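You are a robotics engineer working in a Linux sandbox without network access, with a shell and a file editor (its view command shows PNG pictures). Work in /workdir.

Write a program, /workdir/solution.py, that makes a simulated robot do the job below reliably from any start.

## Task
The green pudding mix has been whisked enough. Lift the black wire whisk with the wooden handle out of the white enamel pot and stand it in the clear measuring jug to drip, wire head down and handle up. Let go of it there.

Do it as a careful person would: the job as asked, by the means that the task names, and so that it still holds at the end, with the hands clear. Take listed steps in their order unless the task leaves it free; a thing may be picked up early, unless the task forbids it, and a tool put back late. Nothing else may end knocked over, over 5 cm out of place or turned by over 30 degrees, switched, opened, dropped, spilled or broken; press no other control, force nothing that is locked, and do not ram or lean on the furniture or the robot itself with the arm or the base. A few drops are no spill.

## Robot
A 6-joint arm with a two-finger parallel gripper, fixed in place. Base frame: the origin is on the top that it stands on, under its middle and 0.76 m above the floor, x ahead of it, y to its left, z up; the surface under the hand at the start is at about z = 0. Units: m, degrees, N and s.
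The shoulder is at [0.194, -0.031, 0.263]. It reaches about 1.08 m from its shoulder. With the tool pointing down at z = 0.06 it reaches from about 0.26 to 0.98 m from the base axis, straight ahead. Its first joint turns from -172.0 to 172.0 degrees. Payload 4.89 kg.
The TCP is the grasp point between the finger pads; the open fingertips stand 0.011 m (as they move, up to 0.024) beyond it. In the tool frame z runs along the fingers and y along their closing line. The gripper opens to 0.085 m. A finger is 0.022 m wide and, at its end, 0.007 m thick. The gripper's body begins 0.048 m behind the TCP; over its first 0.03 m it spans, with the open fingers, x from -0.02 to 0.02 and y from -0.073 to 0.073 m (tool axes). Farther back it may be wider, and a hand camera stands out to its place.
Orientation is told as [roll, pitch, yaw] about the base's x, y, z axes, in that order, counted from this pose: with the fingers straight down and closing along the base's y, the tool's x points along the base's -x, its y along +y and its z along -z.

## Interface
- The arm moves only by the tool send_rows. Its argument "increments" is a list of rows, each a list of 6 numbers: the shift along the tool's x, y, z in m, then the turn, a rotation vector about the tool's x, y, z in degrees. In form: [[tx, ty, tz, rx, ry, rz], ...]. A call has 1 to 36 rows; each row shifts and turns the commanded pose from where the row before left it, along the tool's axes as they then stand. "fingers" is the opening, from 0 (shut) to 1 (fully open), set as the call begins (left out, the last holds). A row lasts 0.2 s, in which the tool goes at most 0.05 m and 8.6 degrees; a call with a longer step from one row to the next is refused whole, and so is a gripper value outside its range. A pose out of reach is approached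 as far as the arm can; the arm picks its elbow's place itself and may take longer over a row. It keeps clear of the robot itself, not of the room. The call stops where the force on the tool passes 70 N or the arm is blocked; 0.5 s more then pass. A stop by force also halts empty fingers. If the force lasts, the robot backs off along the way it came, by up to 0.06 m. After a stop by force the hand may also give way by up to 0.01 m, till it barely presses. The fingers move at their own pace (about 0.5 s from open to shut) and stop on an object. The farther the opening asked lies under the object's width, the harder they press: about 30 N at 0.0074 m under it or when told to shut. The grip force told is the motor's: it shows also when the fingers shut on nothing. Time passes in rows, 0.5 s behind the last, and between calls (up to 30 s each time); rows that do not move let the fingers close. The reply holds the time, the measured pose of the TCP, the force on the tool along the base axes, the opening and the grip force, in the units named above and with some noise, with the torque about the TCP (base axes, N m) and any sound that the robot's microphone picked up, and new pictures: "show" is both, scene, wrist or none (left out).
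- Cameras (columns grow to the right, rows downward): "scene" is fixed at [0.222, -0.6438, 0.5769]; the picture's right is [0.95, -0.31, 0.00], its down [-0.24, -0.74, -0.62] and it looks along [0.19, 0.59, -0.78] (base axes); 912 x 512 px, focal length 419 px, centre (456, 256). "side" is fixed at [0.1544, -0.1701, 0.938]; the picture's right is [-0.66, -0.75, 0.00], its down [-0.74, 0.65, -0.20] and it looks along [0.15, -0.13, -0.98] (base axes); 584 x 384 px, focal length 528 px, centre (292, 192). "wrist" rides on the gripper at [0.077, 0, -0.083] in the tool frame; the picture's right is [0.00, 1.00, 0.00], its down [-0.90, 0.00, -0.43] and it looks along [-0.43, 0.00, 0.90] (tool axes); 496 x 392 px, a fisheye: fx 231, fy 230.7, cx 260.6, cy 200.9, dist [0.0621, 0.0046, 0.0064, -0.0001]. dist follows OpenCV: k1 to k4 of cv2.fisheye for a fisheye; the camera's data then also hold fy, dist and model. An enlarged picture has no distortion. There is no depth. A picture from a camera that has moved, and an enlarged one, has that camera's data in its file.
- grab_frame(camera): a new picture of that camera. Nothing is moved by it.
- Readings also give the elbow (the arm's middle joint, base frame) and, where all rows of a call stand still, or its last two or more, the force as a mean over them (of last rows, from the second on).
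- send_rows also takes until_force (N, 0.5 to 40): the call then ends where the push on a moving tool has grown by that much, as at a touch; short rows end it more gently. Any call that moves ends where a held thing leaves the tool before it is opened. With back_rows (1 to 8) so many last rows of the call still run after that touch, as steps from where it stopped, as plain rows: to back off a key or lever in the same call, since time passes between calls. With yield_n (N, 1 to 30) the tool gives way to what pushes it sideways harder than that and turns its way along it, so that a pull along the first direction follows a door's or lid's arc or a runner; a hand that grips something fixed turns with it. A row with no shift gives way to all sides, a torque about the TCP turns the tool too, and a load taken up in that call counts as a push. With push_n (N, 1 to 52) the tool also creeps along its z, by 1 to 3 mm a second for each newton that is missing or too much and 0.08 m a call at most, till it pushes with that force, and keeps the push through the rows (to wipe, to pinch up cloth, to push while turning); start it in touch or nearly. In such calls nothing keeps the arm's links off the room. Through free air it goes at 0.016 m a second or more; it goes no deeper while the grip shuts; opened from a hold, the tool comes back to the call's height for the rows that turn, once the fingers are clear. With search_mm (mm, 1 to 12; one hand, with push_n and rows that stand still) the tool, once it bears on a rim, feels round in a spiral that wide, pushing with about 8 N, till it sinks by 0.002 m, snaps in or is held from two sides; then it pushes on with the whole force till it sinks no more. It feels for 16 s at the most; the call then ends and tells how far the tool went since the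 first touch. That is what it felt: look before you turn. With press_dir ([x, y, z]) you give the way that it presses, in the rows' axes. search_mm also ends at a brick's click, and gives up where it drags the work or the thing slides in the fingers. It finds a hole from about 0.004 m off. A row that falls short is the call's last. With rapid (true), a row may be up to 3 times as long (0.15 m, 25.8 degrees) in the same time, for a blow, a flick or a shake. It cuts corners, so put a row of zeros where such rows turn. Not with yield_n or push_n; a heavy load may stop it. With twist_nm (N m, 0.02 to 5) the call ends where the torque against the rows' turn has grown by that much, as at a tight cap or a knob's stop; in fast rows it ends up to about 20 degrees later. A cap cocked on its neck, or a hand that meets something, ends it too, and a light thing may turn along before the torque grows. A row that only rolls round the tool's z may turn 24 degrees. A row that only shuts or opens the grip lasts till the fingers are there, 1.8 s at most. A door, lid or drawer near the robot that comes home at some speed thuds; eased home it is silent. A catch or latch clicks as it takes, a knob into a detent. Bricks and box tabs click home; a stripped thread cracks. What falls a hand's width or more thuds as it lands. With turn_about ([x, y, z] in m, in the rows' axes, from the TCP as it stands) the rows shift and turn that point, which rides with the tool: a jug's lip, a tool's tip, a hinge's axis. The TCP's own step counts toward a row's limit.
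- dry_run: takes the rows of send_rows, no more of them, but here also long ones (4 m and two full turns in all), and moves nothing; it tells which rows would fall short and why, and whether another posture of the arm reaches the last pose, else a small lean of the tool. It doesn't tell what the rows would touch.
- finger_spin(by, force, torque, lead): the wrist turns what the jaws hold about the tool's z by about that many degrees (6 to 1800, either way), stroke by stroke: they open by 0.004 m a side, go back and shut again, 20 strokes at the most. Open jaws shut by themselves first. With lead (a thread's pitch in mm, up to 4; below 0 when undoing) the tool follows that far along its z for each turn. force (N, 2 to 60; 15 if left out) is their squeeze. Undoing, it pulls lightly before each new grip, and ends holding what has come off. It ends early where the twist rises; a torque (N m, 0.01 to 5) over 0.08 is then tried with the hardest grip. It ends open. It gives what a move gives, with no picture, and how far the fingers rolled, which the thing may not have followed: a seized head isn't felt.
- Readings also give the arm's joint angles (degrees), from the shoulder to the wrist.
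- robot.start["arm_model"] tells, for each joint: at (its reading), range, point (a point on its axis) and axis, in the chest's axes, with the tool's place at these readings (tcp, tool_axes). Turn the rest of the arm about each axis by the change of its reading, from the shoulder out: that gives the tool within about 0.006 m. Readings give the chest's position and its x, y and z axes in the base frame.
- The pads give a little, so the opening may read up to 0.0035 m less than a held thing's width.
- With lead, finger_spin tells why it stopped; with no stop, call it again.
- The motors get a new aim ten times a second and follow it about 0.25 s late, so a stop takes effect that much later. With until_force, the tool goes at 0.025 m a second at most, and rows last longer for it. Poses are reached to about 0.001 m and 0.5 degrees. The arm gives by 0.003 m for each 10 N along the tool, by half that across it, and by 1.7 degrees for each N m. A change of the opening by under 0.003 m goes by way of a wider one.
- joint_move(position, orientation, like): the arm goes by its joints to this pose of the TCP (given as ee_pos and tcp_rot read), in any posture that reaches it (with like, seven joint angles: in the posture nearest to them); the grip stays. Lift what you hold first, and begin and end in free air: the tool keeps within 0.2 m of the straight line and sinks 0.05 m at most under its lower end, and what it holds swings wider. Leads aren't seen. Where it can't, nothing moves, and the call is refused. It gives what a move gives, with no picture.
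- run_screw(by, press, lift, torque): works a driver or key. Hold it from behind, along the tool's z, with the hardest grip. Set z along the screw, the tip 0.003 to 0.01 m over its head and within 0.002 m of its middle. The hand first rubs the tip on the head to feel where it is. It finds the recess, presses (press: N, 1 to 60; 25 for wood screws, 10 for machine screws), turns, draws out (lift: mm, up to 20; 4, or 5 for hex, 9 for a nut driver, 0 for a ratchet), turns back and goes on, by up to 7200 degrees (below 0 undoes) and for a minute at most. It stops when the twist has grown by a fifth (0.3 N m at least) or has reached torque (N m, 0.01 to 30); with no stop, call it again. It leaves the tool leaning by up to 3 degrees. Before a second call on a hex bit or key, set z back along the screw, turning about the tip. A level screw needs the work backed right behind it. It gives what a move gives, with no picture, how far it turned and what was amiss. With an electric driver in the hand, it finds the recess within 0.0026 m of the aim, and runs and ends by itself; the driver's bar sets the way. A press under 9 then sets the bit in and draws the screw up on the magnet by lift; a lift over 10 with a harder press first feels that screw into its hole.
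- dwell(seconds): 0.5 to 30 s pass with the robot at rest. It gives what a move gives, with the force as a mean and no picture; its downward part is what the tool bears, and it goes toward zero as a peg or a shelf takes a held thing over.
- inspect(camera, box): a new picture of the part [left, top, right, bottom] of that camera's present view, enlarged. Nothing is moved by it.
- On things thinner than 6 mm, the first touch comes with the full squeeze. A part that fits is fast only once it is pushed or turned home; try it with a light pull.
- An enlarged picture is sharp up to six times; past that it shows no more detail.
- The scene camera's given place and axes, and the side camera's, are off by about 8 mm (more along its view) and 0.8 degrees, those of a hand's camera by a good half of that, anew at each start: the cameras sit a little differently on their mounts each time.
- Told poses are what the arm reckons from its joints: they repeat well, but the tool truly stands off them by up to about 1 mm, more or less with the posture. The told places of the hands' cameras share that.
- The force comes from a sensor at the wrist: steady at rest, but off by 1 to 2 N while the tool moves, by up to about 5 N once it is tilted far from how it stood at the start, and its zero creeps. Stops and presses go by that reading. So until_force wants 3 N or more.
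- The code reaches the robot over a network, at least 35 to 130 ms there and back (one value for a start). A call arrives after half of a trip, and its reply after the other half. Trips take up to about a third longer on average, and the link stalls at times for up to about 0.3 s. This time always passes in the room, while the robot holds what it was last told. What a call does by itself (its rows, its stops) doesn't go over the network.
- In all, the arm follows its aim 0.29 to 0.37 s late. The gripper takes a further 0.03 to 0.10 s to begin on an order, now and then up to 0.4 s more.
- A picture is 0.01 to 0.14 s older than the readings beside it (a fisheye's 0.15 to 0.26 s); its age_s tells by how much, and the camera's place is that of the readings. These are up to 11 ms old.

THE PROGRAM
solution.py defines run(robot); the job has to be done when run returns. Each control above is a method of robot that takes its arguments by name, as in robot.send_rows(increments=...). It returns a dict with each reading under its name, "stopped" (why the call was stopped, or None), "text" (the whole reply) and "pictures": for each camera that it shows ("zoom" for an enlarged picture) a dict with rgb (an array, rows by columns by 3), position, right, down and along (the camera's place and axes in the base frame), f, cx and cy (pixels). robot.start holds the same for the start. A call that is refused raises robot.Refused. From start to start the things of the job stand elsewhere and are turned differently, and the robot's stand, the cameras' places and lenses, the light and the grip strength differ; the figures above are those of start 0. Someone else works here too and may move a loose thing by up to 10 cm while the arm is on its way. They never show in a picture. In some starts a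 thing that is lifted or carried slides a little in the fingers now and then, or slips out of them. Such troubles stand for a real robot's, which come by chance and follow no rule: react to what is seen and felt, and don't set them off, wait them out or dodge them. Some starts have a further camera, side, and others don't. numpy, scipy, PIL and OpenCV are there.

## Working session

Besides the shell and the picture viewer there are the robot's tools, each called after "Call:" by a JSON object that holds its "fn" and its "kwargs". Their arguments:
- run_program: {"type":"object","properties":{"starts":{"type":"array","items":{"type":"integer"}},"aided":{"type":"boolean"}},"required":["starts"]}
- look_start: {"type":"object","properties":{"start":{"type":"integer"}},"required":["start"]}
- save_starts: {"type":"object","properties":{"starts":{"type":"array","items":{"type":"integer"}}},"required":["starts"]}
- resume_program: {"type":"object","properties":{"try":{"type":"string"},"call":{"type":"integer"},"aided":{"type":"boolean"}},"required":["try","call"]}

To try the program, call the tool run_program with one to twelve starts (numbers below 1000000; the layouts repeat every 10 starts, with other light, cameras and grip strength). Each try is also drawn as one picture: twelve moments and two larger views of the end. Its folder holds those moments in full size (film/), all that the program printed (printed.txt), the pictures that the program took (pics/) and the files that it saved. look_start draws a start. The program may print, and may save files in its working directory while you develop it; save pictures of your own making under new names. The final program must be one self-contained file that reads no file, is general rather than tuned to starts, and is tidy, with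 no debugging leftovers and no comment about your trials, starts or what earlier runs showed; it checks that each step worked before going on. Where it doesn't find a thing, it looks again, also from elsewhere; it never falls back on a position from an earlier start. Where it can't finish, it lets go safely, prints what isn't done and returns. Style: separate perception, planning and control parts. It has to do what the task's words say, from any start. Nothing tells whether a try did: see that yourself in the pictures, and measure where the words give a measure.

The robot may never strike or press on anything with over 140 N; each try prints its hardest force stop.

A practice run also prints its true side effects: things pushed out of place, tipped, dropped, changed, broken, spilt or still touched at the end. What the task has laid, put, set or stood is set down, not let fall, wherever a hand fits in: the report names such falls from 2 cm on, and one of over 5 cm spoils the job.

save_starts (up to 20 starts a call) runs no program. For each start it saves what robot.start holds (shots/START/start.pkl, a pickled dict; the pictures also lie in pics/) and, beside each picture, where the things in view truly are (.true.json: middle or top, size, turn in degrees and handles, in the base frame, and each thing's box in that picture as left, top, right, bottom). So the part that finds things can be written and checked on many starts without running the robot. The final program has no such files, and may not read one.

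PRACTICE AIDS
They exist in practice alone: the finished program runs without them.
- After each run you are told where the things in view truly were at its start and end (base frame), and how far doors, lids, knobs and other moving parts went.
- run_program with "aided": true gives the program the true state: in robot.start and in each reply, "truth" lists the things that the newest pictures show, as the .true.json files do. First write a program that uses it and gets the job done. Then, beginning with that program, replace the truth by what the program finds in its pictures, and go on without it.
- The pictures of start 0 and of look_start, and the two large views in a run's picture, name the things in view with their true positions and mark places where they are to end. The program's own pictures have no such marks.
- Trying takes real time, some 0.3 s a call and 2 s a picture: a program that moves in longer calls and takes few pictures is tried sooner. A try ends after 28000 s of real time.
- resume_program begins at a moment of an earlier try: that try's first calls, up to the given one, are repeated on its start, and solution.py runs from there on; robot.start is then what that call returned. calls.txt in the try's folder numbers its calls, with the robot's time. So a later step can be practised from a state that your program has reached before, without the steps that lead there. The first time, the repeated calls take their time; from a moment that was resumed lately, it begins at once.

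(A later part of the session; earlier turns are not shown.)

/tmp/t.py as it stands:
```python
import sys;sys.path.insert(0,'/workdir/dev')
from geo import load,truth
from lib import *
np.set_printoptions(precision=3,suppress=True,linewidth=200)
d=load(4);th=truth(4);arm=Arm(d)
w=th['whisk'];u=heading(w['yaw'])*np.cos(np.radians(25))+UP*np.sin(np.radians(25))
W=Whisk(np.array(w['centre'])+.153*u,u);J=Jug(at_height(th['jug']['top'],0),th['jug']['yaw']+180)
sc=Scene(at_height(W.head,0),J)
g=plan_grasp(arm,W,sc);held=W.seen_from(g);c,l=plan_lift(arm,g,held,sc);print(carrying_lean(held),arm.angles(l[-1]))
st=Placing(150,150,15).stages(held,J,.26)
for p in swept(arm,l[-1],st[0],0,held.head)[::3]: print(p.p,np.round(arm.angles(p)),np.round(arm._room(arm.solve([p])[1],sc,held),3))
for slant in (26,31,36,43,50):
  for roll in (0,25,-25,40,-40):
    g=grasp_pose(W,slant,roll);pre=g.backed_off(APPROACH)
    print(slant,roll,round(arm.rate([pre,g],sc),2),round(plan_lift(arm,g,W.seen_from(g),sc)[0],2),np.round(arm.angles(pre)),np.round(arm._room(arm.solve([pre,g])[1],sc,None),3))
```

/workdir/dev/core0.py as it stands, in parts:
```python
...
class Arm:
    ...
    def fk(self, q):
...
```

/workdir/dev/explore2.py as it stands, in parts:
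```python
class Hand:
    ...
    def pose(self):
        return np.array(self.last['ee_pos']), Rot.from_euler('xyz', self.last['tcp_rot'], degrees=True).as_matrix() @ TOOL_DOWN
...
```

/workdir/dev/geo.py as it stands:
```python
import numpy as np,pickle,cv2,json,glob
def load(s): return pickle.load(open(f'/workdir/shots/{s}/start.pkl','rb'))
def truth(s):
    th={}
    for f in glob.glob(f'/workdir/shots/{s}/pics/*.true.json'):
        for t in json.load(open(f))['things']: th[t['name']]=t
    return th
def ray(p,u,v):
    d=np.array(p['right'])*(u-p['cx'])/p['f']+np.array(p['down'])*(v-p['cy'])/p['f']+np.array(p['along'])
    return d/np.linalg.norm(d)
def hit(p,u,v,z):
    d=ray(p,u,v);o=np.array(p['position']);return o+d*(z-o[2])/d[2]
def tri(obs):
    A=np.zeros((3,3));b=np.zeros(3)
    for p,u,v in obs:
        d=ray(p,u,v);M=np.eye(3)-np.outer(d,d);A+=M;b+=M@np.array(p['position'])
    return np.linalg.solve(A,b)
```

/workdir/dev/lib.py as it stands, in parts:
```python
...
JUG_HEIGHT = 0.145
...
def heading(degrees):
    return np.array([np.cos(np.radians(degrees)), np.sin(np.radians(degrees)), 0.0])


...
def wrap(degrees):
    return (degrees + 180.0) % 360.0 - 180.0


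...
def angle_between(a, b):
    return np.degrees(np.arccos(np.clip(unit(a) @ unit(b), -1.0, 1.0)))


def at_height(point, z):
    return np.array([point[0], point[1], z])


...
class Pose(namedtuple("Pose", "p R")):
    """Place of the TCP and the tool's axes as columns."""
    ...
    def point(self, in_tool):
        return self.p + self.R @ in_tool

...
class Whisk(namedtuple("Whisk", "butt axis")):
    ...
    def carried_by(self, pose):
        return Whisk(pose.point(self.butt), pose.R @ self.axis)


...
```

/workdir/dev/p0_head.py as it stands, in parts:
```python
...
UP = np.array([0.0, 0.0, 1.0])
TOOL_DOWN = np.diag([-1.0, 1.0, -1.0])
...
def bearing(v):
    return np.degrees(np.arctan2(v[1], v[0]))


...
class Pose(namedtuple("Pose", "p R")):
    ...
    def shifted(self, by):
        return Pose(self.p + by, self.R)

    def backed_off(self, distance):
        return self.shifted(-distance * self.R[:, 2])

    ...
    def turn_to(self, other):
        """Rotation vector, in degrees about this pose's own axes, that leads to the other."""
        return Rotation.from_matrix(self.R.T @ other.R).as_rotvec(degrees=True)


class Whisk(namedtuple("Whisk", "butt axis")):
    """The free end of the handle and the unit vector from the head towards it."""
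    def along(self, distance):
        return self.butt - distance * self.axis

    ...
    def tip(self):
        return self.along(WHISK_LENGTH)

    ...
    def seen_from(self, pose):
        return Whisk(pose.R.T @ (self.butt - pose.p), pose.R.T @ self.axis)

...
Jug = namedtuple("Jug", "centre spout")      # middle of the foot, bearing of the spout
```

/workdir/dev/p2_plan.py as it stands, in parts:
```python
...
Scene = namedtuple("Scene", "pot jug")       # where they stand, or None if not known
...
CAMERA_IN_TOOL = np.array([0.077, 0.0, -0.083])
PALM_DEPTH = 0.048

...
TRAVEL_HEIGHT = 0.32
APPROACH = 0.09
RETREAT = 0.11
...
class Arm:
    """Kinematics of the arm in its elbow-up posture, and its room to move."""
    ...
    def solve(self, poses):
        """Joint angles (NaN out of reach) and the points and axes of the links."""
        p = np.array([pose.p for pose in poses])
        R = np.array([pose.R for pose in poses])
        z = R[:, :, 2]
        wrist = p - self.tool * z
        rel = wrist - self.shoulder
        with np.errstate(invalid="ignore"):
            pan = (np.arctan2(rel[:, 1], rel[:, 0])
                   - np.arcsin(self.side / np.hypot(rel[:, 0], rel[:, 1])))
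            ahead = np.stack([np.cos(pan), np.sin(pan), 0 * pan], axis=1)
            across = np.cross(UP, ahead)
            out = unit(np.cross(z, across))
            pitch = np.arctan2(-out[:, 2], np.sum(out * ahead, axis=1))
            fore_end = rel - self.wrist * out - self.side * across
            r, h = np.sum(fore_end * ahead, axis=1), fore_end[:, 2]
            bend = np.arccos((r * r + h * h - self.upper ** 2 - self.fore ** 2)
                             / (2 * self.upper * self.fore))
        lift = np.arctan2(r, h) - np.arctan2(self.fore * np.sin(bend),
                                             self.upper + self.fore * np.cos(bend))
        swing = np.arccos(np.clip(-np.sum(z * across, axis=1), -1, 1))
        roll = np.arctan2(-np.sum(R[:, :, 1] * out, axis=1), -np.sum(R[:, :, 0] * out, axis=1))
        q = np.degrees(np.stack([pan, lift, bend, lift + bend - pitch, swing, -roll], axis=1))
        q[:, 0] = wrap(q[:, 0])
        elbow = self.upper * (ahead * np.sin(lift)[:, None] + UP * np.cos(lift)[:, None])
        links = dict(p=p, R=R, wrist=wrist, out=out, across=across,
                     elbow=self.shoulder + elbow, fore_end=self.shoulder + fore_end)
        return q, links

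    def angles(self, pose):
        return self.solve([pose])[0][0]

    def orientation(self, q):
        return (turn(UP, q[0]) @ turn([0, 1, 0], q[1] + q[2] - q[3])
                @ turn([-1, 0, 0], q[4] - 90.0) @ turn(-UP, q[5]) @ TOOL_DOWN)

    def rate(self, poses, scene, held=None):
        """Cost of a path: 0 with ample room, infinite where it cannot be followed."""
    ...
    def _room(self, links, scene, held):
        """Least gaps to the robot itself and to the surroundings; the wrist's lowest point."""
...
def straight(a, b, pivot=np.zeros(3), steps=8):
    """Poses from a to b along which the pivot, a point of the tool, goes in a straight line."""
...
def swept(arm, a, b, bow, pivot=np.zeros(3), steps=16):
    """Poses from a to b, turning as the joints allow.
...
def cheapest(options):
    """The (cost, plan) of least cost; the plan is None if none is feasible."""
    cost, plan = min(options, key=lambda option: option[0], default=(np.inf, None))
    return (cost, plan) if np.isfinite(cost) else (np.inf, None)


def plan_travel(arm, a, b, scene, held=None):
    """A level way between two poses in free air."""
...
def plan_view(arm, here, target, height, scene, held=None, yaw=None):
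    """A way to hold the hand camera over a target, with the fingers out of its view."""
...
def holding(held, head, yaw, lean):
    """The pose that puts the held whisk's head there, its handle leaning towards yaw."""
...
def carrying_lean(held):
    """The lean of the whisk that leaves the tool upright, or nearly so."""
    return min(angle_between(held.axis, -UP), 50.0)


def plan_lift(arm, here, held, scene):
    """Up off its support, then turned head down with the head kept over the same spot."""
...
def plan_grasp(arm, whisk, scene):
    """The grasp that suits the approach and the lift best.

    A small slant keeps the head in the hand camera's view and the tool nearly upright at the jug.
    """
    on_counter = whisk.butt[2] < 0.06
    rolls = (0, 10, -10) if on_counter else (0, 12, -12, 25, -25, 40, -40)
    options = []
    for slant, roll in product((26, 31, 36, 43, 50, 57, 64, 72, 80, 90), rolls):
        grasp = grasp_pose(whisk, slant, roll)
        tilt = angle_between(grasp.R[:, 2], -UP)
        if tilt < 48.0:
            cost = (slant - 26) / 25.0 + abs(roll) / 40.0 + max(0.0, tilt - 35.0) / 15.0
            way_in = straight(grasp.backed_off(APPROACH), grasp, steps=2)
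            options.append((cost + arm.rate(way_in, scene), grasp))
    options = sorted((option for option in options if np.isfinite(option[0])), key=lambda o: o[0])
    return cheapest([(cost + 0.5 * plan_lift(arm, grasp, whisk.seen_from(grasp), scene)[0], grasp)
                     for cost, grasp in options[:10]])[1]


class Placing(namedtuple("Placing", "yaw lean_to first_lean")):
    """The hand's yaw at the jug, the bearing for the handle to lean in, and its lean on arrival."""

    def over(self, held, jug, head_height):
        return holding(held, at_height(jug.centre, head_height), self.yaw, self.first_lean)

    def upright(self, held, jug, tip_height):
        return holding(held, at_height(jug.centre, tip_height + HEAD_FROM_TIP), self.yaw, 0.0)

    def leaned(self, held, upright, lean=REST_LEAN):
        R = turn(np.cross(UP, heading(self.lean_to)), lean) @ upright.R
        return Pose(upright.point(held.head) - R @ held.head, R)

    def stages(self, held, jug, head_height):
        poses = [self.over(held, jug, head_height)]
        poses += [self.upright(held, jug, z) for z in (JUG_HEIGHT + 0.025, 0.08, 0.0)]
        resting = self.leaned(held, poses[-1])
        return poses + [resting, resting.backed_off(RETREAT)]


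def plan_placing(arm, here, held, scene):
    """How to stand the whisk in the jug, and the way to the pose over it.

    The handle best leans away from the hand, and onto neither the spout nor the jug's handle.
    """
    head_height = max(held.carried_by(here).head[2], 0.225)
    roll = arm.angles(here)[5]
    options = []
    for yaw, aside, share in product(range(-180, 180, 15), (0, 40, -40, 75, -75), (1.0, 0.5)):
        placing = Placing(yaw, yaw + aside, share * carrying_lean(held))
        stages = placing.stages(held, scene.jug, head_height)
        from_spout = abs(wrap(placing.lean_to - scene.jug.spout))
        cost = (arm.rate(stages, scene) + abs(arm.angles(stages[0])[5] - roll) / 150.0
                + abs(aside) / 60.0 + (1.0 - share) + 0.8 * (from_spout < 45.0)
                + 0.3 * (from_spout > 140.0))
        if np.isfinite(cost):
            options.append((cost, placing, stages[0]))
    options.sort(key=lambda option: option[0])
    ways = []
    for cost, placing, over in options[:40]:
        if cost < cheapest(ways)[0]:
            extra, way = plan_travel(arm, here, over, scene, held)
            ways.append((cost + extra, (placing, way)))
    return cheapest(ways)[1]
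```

```bash
cd /workdir; sed -i 's/np.clip(-np.sum(z \* across, axis=1), -1, 1)/np.clip(np.sum(z * across, axis=1), -1, 1)/' dev/p2_plan.py; cat dev/p0_head.py dev/p2_plan.py > dev/lib.py; python3 - <<'E'
import sys;sys.path.insert(0,'/workdir/dev')
from geo import load
import core0,lib,numpy as np
A=core0.Arm();B=lib.Arm(load(0))
for q in ([20,10,100,80,60,30],[-50,30,70,150,130,-100],[120,-20,140,170,100,170]):
    p,R=A.fk(np.array(q,float));a=B.angles(lib.Pose(p,R));print(a.round(1),np.abs(B.orientation(a)-R).max())
E
python3 dev/t_plan.py 2>&1 | grep -vE "vw|vj|top| g |back|pre| up " | tail -n +2 | sed 's/np.float64//'
```

```text
[ 20.  10. 100.  80.  60.  30.] 3.3306690738754696e-16
[ -50.   30.   70.  150.  130. -100.] 4.440892098500626e-16
[120. -20. 140. 170. 100. 170.] 5.551115123125783e-16
0 t 0.41 slant 31 tilt 34 liftcost 0.37 h -112.0 yaw Placing(yaw=-150, lean_to=-150, first_lean=(30.999999999999993)) spout 86.0 travel 0.12
     over [ 0.147 -0.492  0.443] [-96.  -1.  92.  90.  90.  54.] [0.103 0.326 0.638]
     rest [ 0.188 -0.468  0.259] [-84.   3. 119. 127. 103.  65.] [0.085 0.137 0.434]
1 t 0.38 slant 36 tilt 29 liftcost 0.34 h -157.0 yaw Placing(yaw=-60, lean_to=-20, first_lean=(36.0)) spout 45.0 travel 0.0
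     over [0.343 0.177 0.431] [  8. -26. 112.  86.  90.  68.] [0.061 0.318 0.627]
     rest [0.339 0.264 0.258] [ 37.  -1. 120. 106. 112.  96.] [0.071 0.123 0.43 ]
2 t 0.4 slant 36 tilt 30 liftcost 0.34 h -157.0 yaw Placing(yaw=-60, lean_to=-20, first_lean=(36.0)) spout 45.0 travel 0.0
     over [0.327 0.193 0.431] [ 12. -26. 112.  86.  90.  72.] [0.05  0.318 0.626]
     rest [0.323 0.28  0.258] [ 40.  -1. 119. 104. 111.  99.] [0.072 0.123 0.43 ]
3 t 0.33 slant 31 tilt 34 liftcost 0.02 h -67.0 yaw Placing(yaw=-90, lean_to=-90, first_lean=(31.000000000000007)) spout 49.0 travel 0.0
     over [ 0.577 -0.325  0.443] [-45.  14.  74.  89.  90.  45.] [0.103 0.326 0.638]
     rest [ 0.577 -0.277  0.259] [-37.  15. 105. 128. 101.  52.] [0.087 0.137 0.428]
  File "/workdir/dev/t_plan.py", line 17, in <module>
    pl,way=plan_placing(arm,l[-1],held,sc);yaw=pl;st=pl.stages(held,J,.26)
    ^^^^^^
TypeError: cannot unpack non-iterable NoneType object
```

```bash
cd /workdir; sed -i '/^st=Placing/,$d' /tmp/t.py; cat >> /tmp/t.py <<'E'
for yaw in (120,150,180):
  st=Placing(yaw,yaw,25).stages(held,J,.26)
  print(yaw,arm.rate(st,sc),plan_travel(arm,l[-1],st[0],sc,held)[0])
  for p in swept(arm,l[-1],st[0],0,held.head)[::4]: print(p.p,np.round(arm.angles(p)),np.round(arm._room(arm.solve([p])[1],sc,held),3))
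E
python3 /tmp/t.py | sed 's/array//g'
```

```text
50.0 [-92.422   3.043  94.799  97.842  90.    154.578]
120 inf inf
[ 0.172 -0.516  0.392] [-92.   3.  95.  98.  90. 155.] [0.103 0.324 0.587]
[ 0.141 -0.435  0.407] [-94.  -6. 101.  90.  95. 151.] [0.096 0.302 0.601]
[ 0.108 -0.357  0.422] [-98. -15. 105.  81.  99. 147.] [0.059 0.3   0.611]
[ 0.073 -0.283  0.435] [-103.  -23.  108.   72.  104.  141.] [0.008 0.31  0.617]
[ 0.036 -0.211  0.446] [-111.  -30.  111.   65.  109.  131.] [-0.01   0.309  0.618]
150 inf inf
[ 0.172 -0.516  0.392] [-92.   3.  95.  98.  90. 155.] [0.103 0.324 0.587]
[ 0.126 -0.438  0.404] [-96.  -7. 103.  94.  96. 142.] [0.094 0.293 0.598]
[ 0.082 -0.367  0.419] [-100.  -17.  108.   89.  102.  130.] [0.042 0.293 0.608]
[ 0.042 -0.302  0.434] [-104.  -25.  112.   83.  108.  116.] [0.    0.308 0.616]
[ 0.004 -0.243  0.446] [-111.  -32.  115.   78.  115.  100.] [-0.003  0.309  0.618]
180 3.0147159655444637 inf
[ 0.172 -0.516  0.392] [-92.   3.  95.  98.  90. 155.] [0.103 0.324 0.587]
[ 0.108 -0.443  0.398] [-98.  -9. 106.  99.  96. 132.] [0.085 0.282 0.587]
[ 0.055 -0.382  0.414] [-104.  -19.  113.   99.  101.  109.] [0.016 0.285 0.592]
[ 0.017 -0.331  0.432] [-108.  -27.  116.   97.  107.   87.] [-0.012  0.303  0.597]
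[-0.008 -0.286  0.446] [-111.  -33.  119.   95.  113.   67.] [0.002 0.309 0.598]
```

```bash
cd /workdir; python3 - <<'E'
s=open('dev/p2_plan.py').read()
s=s.replace('''class Placing(namedtuple("Placing", "yaw lean_to first_lean")):
    """The hand's yaw at the jug, the bearing for the handle to lean in, and its lean on arrival."""

    def over(self, held, jug, head_height):
        return holding(held, at_height(jug.centre, head_height), self.yaw, self.first_lean)
''','''class Placing(namedtuple("Placing", "yaw lean_to first_lean stand_off")):
    """The hand's yaw at the jug and the bearing for the handle to lean in.

    The whisk arrives with first_lean and by stand_off short of the jug, for the camera to see it.
    """

    def over(self, held, jug, head_height):
        head = at_height(jug.centre - self.stand_off * heading(self.yaw), head_height)
        return holding(held, head, self.yaw, self.first_lean)
''')
s=s[:s.index("def plan_placing(")]+'''def view_angle(pose, point):
    """How far from the middle of the hand camera's picture a point lies."""
    return angle_between(pose.R @ CAMERA_AXIS, point - pose.point(CAMERA_IN_TOOL))


def plan_placing(arm, here, held, scene):
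    """How to stand the whisk in the jug, and the way to the pose over it.

    The handle best leans away from the hand, and onto neither the spout nor the jug's handle.
    """
    jug, roll = scene.jug, arm.angles(here)[5]
    head_height = max(held.carried_by(here).head[2], 0.225)
    options = []
    for yaw in range(-180, 180, 15):
        endings, arrivals = [], []
        for aside in (0, 40, -40, 75, -75):
            from_spout = abs(wrap(yaw + aside - jug.spout))
            cost = abs(aside) / 60.0 + 0.8 * (from_spout < 45.0) + 0.3 * (from_spout > 140.0)
            stages = Placing(yaw, yaw + aside, 0.0, 0.0).stages(held, jug)
            endings.append((cost + arm.rate(stages, scene), yaw + aside))
        ending_cost, lean_to = cheapest(endings)
        if lean_to is None:
            continue
        for share, stand_off in product((1.0, 0.5, 0.0), (0.0, 0.05, 0.10)):
            placing = Placing(yaw, lean_to, share * carrying_lean(held), stand_off)
            over = placing.over(held, jug, head_height)
            way_down = straight(over, placing.stages(held, jug)[0], held.head, steps=3)
            cost = (arm.rate(way_down, scene, held) + abs(arm.angles(over)[5] - roll) / 150.0
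                    + max(0.0, view_angle(over, at_height(jug.centre, JUG_HEIGHT)) - 30.0) / 10.0
                    + 3.0 * stand_off + 0.2 * (1.0 - share))
            arrivals.append((ending_cost + cost, placing, over))
        options += [arrival for arrival in arrivals if np.isfinite(arrival[0])]
    options.sort(key=lambda option: option[0])
    ways = []
    for cost, placing, over in options[:40]:
        if cost < cheapest(ways)[0]:
            extra, way = plan_travel(arm, here, over, scene, held)
            ways.append((cost + extra, (placing, way)))
    return cheapest(ways)[1]
'''
s=s.replace('''    def stages(self, held, jug, head_height):
        poses = [self.over(held, jug, head_height)]
        poses += [''','''    def stages(self, held, jug):
        poses = [''')
s=s.replace("PALM_DEPTH =","CAMERA_AXIS = np.array([-0.43, 0.0, 0.90])\nPALM_DEPTH =")
s=s.replace("cost = (slant - 26) / 25.0 + abs(roll) / 40.0 +","cost = (slant - 26) / 15.0 + abs(roll) / 60.0 +")
open('dev/p2_plan.py','w').write(s)
s=open('dev/t_plan.py').read()
s=s.replace("st=pl.stages(held,J,.26)","st=[way[-1]]+pl.stages(held,J);yaw=np.round(pl,2)")
open('dev/t_plan.py','w').write(s)
E
cat dev/p0_head.py dev/p2_plan.py > dev/lib.py;python3 dev/t_plan.py 2>&1 | grep -vE "vw|vj|top| g |back| up " | tail -n +2 | sed 's/np.float64//'
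```

```text
0 t 0.45 slant 26 tilt 39 liftcost 0.39 h -112.0 yaw [-150. -150.   26.    0.] spout 86.0 travel 0.14
     pre [ 0.265 -0.225  0.202] [-88.  -3. 130.  91.  75.  19.] [0.102 0.105 0.343]
     over [ 0.161 -0.484  0.452] [-94.  -2.  91.  89.  90.  56.] [0.103 0.334 0.647]
     rest [ 0.188 -0.468  0.259] [-87.   3. 117. 124.  98.  63.] [0.092 0.139 0.443]
1 t 0.36 slant 36 tilt 29 liftcost 0.34 h -157.0 yaw [-90.  -90.   18.    0.1] spout 45.0 travel 0.0
     pre [0.397 0.189 0.21 ] [  2. -15. 154. 167.  80. 162.] [0.043 0.087 0.317]
     over [0.281 0.32  0.462] [ 43.  -8.  93.  73. 103. 135.] [0.079 0.339 0.645]
     rest [0.281 0.223 0.258] [ 33. -14. 130. 105. 106. 124.] [0.042 0.131 0.44 ]
2 t 0.36 slant 36 tilt 30 liftcost 0.34 h -157.0 yaw [-90.  -90.   18.    0.1] spout 45.0 travel 0.0
     pre [0.377 0.214 0.209] [ 16. -11. 154. 173.  93. 164.] [0.047 0.073 0.308]
     over [0.265 0.336 0.462] [ 46.  -7.  92.  72. 102. 138.] [0.085 0.339 0.645]
     rest [0.265 0.239 0.258] [ 36. -13. 129. 104. 105. 128.] [0.043 0.131 0.439]
3 t 0.38 slant 31 tilt 34 liftcost 0.02 h -67.0 yaw [-90. -90.  31.   0.] spout 49.0 travel 0.0
     pre [ 0.508 -0.129  0.206] [-41.  18. 105.  91.  76.  22.] [0.122 0.078 0.36 ]
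     over [ 0.577 -0.325  0.443] [-45.  14.  74.  89.  90.  45.] [0.103 0.326 0.638]
     rest [ 0.577 -0.277  0.259] [-37.  15. 105. 128. 101.  52.] [0.087 0.137 0.428]
4 t 0.3 slant 43 tilt 24 liftcost 0.0 h 113.0 yaw [120.   80.   21.5   0.1] spout 172.0 travel 0.03
     pre [ 0.158 -0.45   0.212] [-97.  -2. 140. 162.  86. 144.] [0.041 0.118 0.336]
     over [ 0.091 -0.306  0.455] [-99. -16. 101.  67. 103. 143.] [0.045 0.328 0.633]
     rest [ 0.09  -0.226  0.255] [-92. -19. 134.  93. 113. 157.] [0.046 0.108 0.414]
5 t 0.31 slant 36 tilt 30 liftcost 0.02 h 113.0 yaw [120.   120.    18.     0.05] spout 50.0 travel 0.0
     pre [ 0.187 -0.555  0.209] [-94.  13. 129. 172.  84. 147.] [0.067 0.131 0.309]
     over [ 0.121 -0.324  0.462] [-95. -15.  98.  69. 100. 146.] [0.066 0.337 0.645]
     rest [ 0.098 -0.283  0.258] [-99. -17. 130.  99. 102. 142.] [0.026 0.131 0.439]
6 t 0.34 slant 36 tilt 29 liftcost 0.02 h -157.0 yaw [-165.   -165.     18.      0.05] spout -35.0 travel 0.02
     pre [0.537 0.154 0.21 ] [ -4.   4. 138. 168.  77. 156.] [0.12  0.104 0.319]
     over [0.415 0.003 0.462] [-15. -11.  95.  69.  99. 151.] [0.09  0.337 0.645]
     rest [ 0.37  -0.009  0.258] [-19. -12. 127.  99. 100. 148.] [0.088 0.131 0.44 ]
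7 t 0.28 slant 43 tilt 24 liftcost 0.0 h 113.0 yaw [135.  135.   21.5   0.1] spout 49.0 travel 0.0
     pre [ 0.178 -0.43   0.212] [-94.  -4. 142. 162.  87. 147.] [0.047 0.094 0.336]
     over [ 0.157 -0.301  0.455] [-86. -15. 100.  68. 104. 141.] [0.083 0.328 0.633]
     rest [ 0.098 -0.242  0.255] [-94. -20. 134.  96. 109. 134.] [0.039 0.116 0.426]
8 t 0.32 slant 36 tilt 30 liftcost 0.46 h -157.0 yaw [-135.   -135.     18.      0.05] spout 54.0 travel 0.0
     pre [0.359 0.232 0.209] [ 21. -11. 154. 173.  96. 169.] [0.048 0.092 0.309]
     over [0.285 0.122 0.462] [  8. -25. 105.  65. 101. 144.] [0.061 0.337 0.645]
     rest [0.252 0.089 0.258] [  2. -31. 138.  93. 103. 139.] [0.085 0.131 0.439]
9 t 0.56 slant 26 tilt 39 liftcost 0.48 h -22.0 yaw [-45. -45.  26.   0.] spout 61.0 travel 0.17
     pre [0.3   0.322 0.202] [ 18.   7. 121.  96.  66.  33.] [0.133 0.126 0.343]
     over [0.586 0.126 0.452] [-1.  4. 85. 89. 90. 44.] [0.103 0.334 0.647]
     rest [0.564 0.148 0.259] [  5.   7. 113. 126.  97.  49.] [0.093 0.139 0.439]
```

```bash
cd /workdir; cat > dev/p3_hand.py <<'E'


# ---------------------------------------------------------------------------------------
# Control
# ---------------------------------------------------------------------------------------

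MAX_ROWS = 36
ROW_TIME = 0.2
FULL_OPENING = 0.085


class Setback(Exception):
    """A step did not work out; the job is taken up again from what is seen then."""


class Hand:
    """Moves the tool along paths of poses and keeps the latest readings."""

    def __init__(self, robot):
        self.robot = robot
        self.reading = robot.start
        self.aim = self.pose

    @property
    def pose(self):
        R = Rotation.from_euler("xyz", self.reading["tcp_rot"], degrees=True).as_matrix()
        return Pose(np.array(self.reading["ee_pos"], float), R @ TOOL_DOWN)

    @property
    def gap(self):
        return self.reading["finger_gap"]

    def move(self, path, speed=0.2, until_force=None):
        """Follow the poses; tell whether the last one was reached without a stop."""
        options = {} if until_force is None else {"until_force": until_force}
        for poses in self._timed([self.aim] + list(path), speed, eased=until_force is None):
            rows = [[*map(float, a.R.T @ (b.p - a.p)), *map(float, a.turn_to(b))]
                    for a, b in zip([self.aim] + poses, poses)]
            self.reading = self.robot.send_rows(increments=rows, **options)
            self.aim, pose = poses[-1], self.pose
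            missed = max(np.linalg.norm(pose.p - self.aim.p) / 0.004,
                         np.linalg.norm(pose.turn_to(self.aim)) / 1.5)
            if self.reading["stopped"] or missed > 1.0:
                self.aim = pose
            if self.reading["stopped"] or missed > 2.5:
                return False
        return True

    def set_fingers(self, gap):
        self.reading = self.robot.send_rows(increments=[[0.0] * 6] * 3, fingers=gap / FULL_OPENING)

    def rest(self, seconds):
        self.reading = self.robot.dwell(seconds=seconds)

    @staticmethod
    def _timed(path, speed, eased):
        """The path cut into rows, as one list of poses for each call."""
        shift, twist = speed * ROW_TIME, min(7.0, 200.0 * speed * ROW_TIME)
        lengths = [max(np.linalg.norm(b.p - a.p) / shift, np.linalg.norm(a.turn_to(b)) / twist, 1e-6)
                   for a, b in zip(path, path[1:])]
        marks = np.r_[0.0, np.cumsum(lengths)]
        calls = int(marks[-1] // (MAX_ROWS - 4)) + 1
        share = marks[-1] / calls
        ramp = [0.25, 0.5, 0.75] if eased else []
        rates = ramp + [1.0] * max(int(np.ceil(share - 2 * sum(ramp))), 0 if eased else 1) + ramp[::-1]
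        for call in range(calls):
            poses = []
            for mark in share * (call + np.cumsum(rates) / sum(rates)):
                i = min(np.searchsorted(marks, mark, side="right") - 1, len(lengths) - 1)
                t, a, b = (mark - marks[i]) / lengths[i], path[i], path[i + 1]
                R = a.R @ Rotation.from_rotvec(t * a.turn_to(b), degrees=True).as_matrix()
                poses.append(Pose(a.p + t * (b.p - a.p), R))
            yield poses
E
cat > dev/collect.py <<'E'

import pickle
class Rec:
    def __init__(self, robot):
        self.robot = robot; self.known = {}; self.n = 0; self.note(robot.start, 'start')
    def note(self, r, tag):
        for t in r.get('truth') or []:
            self.known[t['name']] = t
        seen = [t['name'] for t in r.get('truth') or []]
        pickle.dump(dict(r, known=dict(self.known), seen=seen, tag=tag), open(f'{self.n:02d}_{tag}.pkl', 'wb')); self.n += 1
        w = self.known['whisk']; j = self.known['jug']
        print(tag, r.get('time'), 'whisk', w['centre'], w['yaw'], w['tilt'], 'whisk' in seen, 'jug', j['top'][:2], j['yaw'], self.known.get('measuring jug', {}).get('tilt'), 'pot', self.known.get('enamel pot', {}).get('centre'))
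    def snap(self, tag, *cams):
        for c in cams or ('wrist',):
            self.note(self.robot.grab_frame(camera=c), tag + '_' + c)
    @property
    def whisk(self):
        w = self.known['whisk']; e = np.radians(w['tilt'])
        u = heading(w['yaw']) * np.cos(e) + UP * np.sin(e)
        return Whisk(np.array(w['centre']) + 0.153 * u, u)
    @property
    def jug(self):
        j = self.known['jug']; return Jug(at_height(j['top'], 0), j['yaw'] + 180)

def run(robot):
    hand = Hand(robot); arm = Arm(robot.start); rec = Rec(robot)
    def mv(path, *a, **k):
        ok = hand.move(path, *a, **k)
        r = hand.reading
        print('   move', ok, r['time'], r['ee_pos'], r['stopped'], r['wrist_force'], r['finger_gap'], [l for l in r['text'].split('\n') if 'sound' in l or 'heard' in l])
        return ok
    pot = at_height(rec.whisk.head, 0)
    for attempt in range(3):
        sc = Scene(pot, rec.jug)
        mv([Pose(at_height(hand.aim.p, max(hand.aim.p[2], TRAVEL_HEIGHT)), hand.aim.R)])
        mv(plan_view(arm, hand.aim, rec.jug.centre, 0.42, sc)); rec.snap('vjug', 'wrist', 'scene')
        mv(plan_view(arm, hand.aim, rec.whisk.along(0.12), 0.42, sc, yaw=bearing(rec.whisk.axis))); rec.snap('vwhisk', 'wrist')
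        for k in range(3):
            sc = Scene(pot, rec.jug); w = rec.whisk
            g = plan_grasp(arm, w, sc)
            mv(swept(arm, hand.aim, g.backed_off(APPROACH), 0)); rec.snap('pre')
            if np.linalg.norm(rec.whisk.butt - w.butt) < 0.005: break
        mv([g], 0.06); rec.snap('at')
        hand.set_fingers(0)
        held = rec.whisk.seen_from(hand.pose)
        print('slant', angle_between(held.axis, -UP), hand.gap)
        def inhand():
            h = rec.whisk.seen_from(hand.pose); print('   inhand', h.butt.round(4), h.axis.round(3), h.tip.round(4)); return h
        inhand()
        ok = mv(plan_lift(arm, hand.aim, held, sc)[1], 0.1)
        hand.rest(2); rec.snap('lifted', 'wrist', 'scene'); held = inhand()
        if ok and hand.gap > 0.015:
            sc = Scene(pot, rec.jug)
            pl, way = plan_placing(arm, hand.aim, held, sc)
            ok = mv(way, 0.13); rec.snap('over', 'wrist', 'scene'); held = inhand()
        if ok and hand.gap > 0.015:
            ok = mv(straight(hand.aim, pl.upright(held, rec.jug, JUG_HEIGHT + 0.025), held.head), 0.1); rec.snap('upright'); held = inhand()
        if ok and hand.gap > 0.015:
            ok = mv(straight(hand.aim, pl.upright(held, rec.jug, JUG_HEIGHT + 0.025), held.head), 0.1)
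            ok = mv([pl.upright(held, rec.jug, 0.07)], 0.06); rec.snap('half'); held = inhand()
        if ok and hand.gap > 0.015:
            mv([pl.upright(held, rec.jug, 0.025)], 0.06)
            mv([pl.upright(held, rec.jug, -0.015)], 0.012, until_force=3); rec.snap('touch'); inhand()
            mv([hand.aim.shifted(0.002 * UP)], 0.03)
            mv(straight(hand.aim, pl.leaned(held, hand.aim), held.head), 0.05); rec.snap('leaned'); inhand()
            hand.set_fingers(0.04); hand.set_fingers(0.085)
            mv([hand.aim.backed_off(RETREAT)], 0.06); rec.snap('end', 'wrist', 'scene')
            return
        hand.set_fingers(0.085); hand.rest(2); rec.snap('lost', 'wrist', 'scene')
E
cat dev/p0_head.py dev/p2_plan.py dev/p3_hand.py dev/collect.py > solution.py
```

```text
(no output)
```

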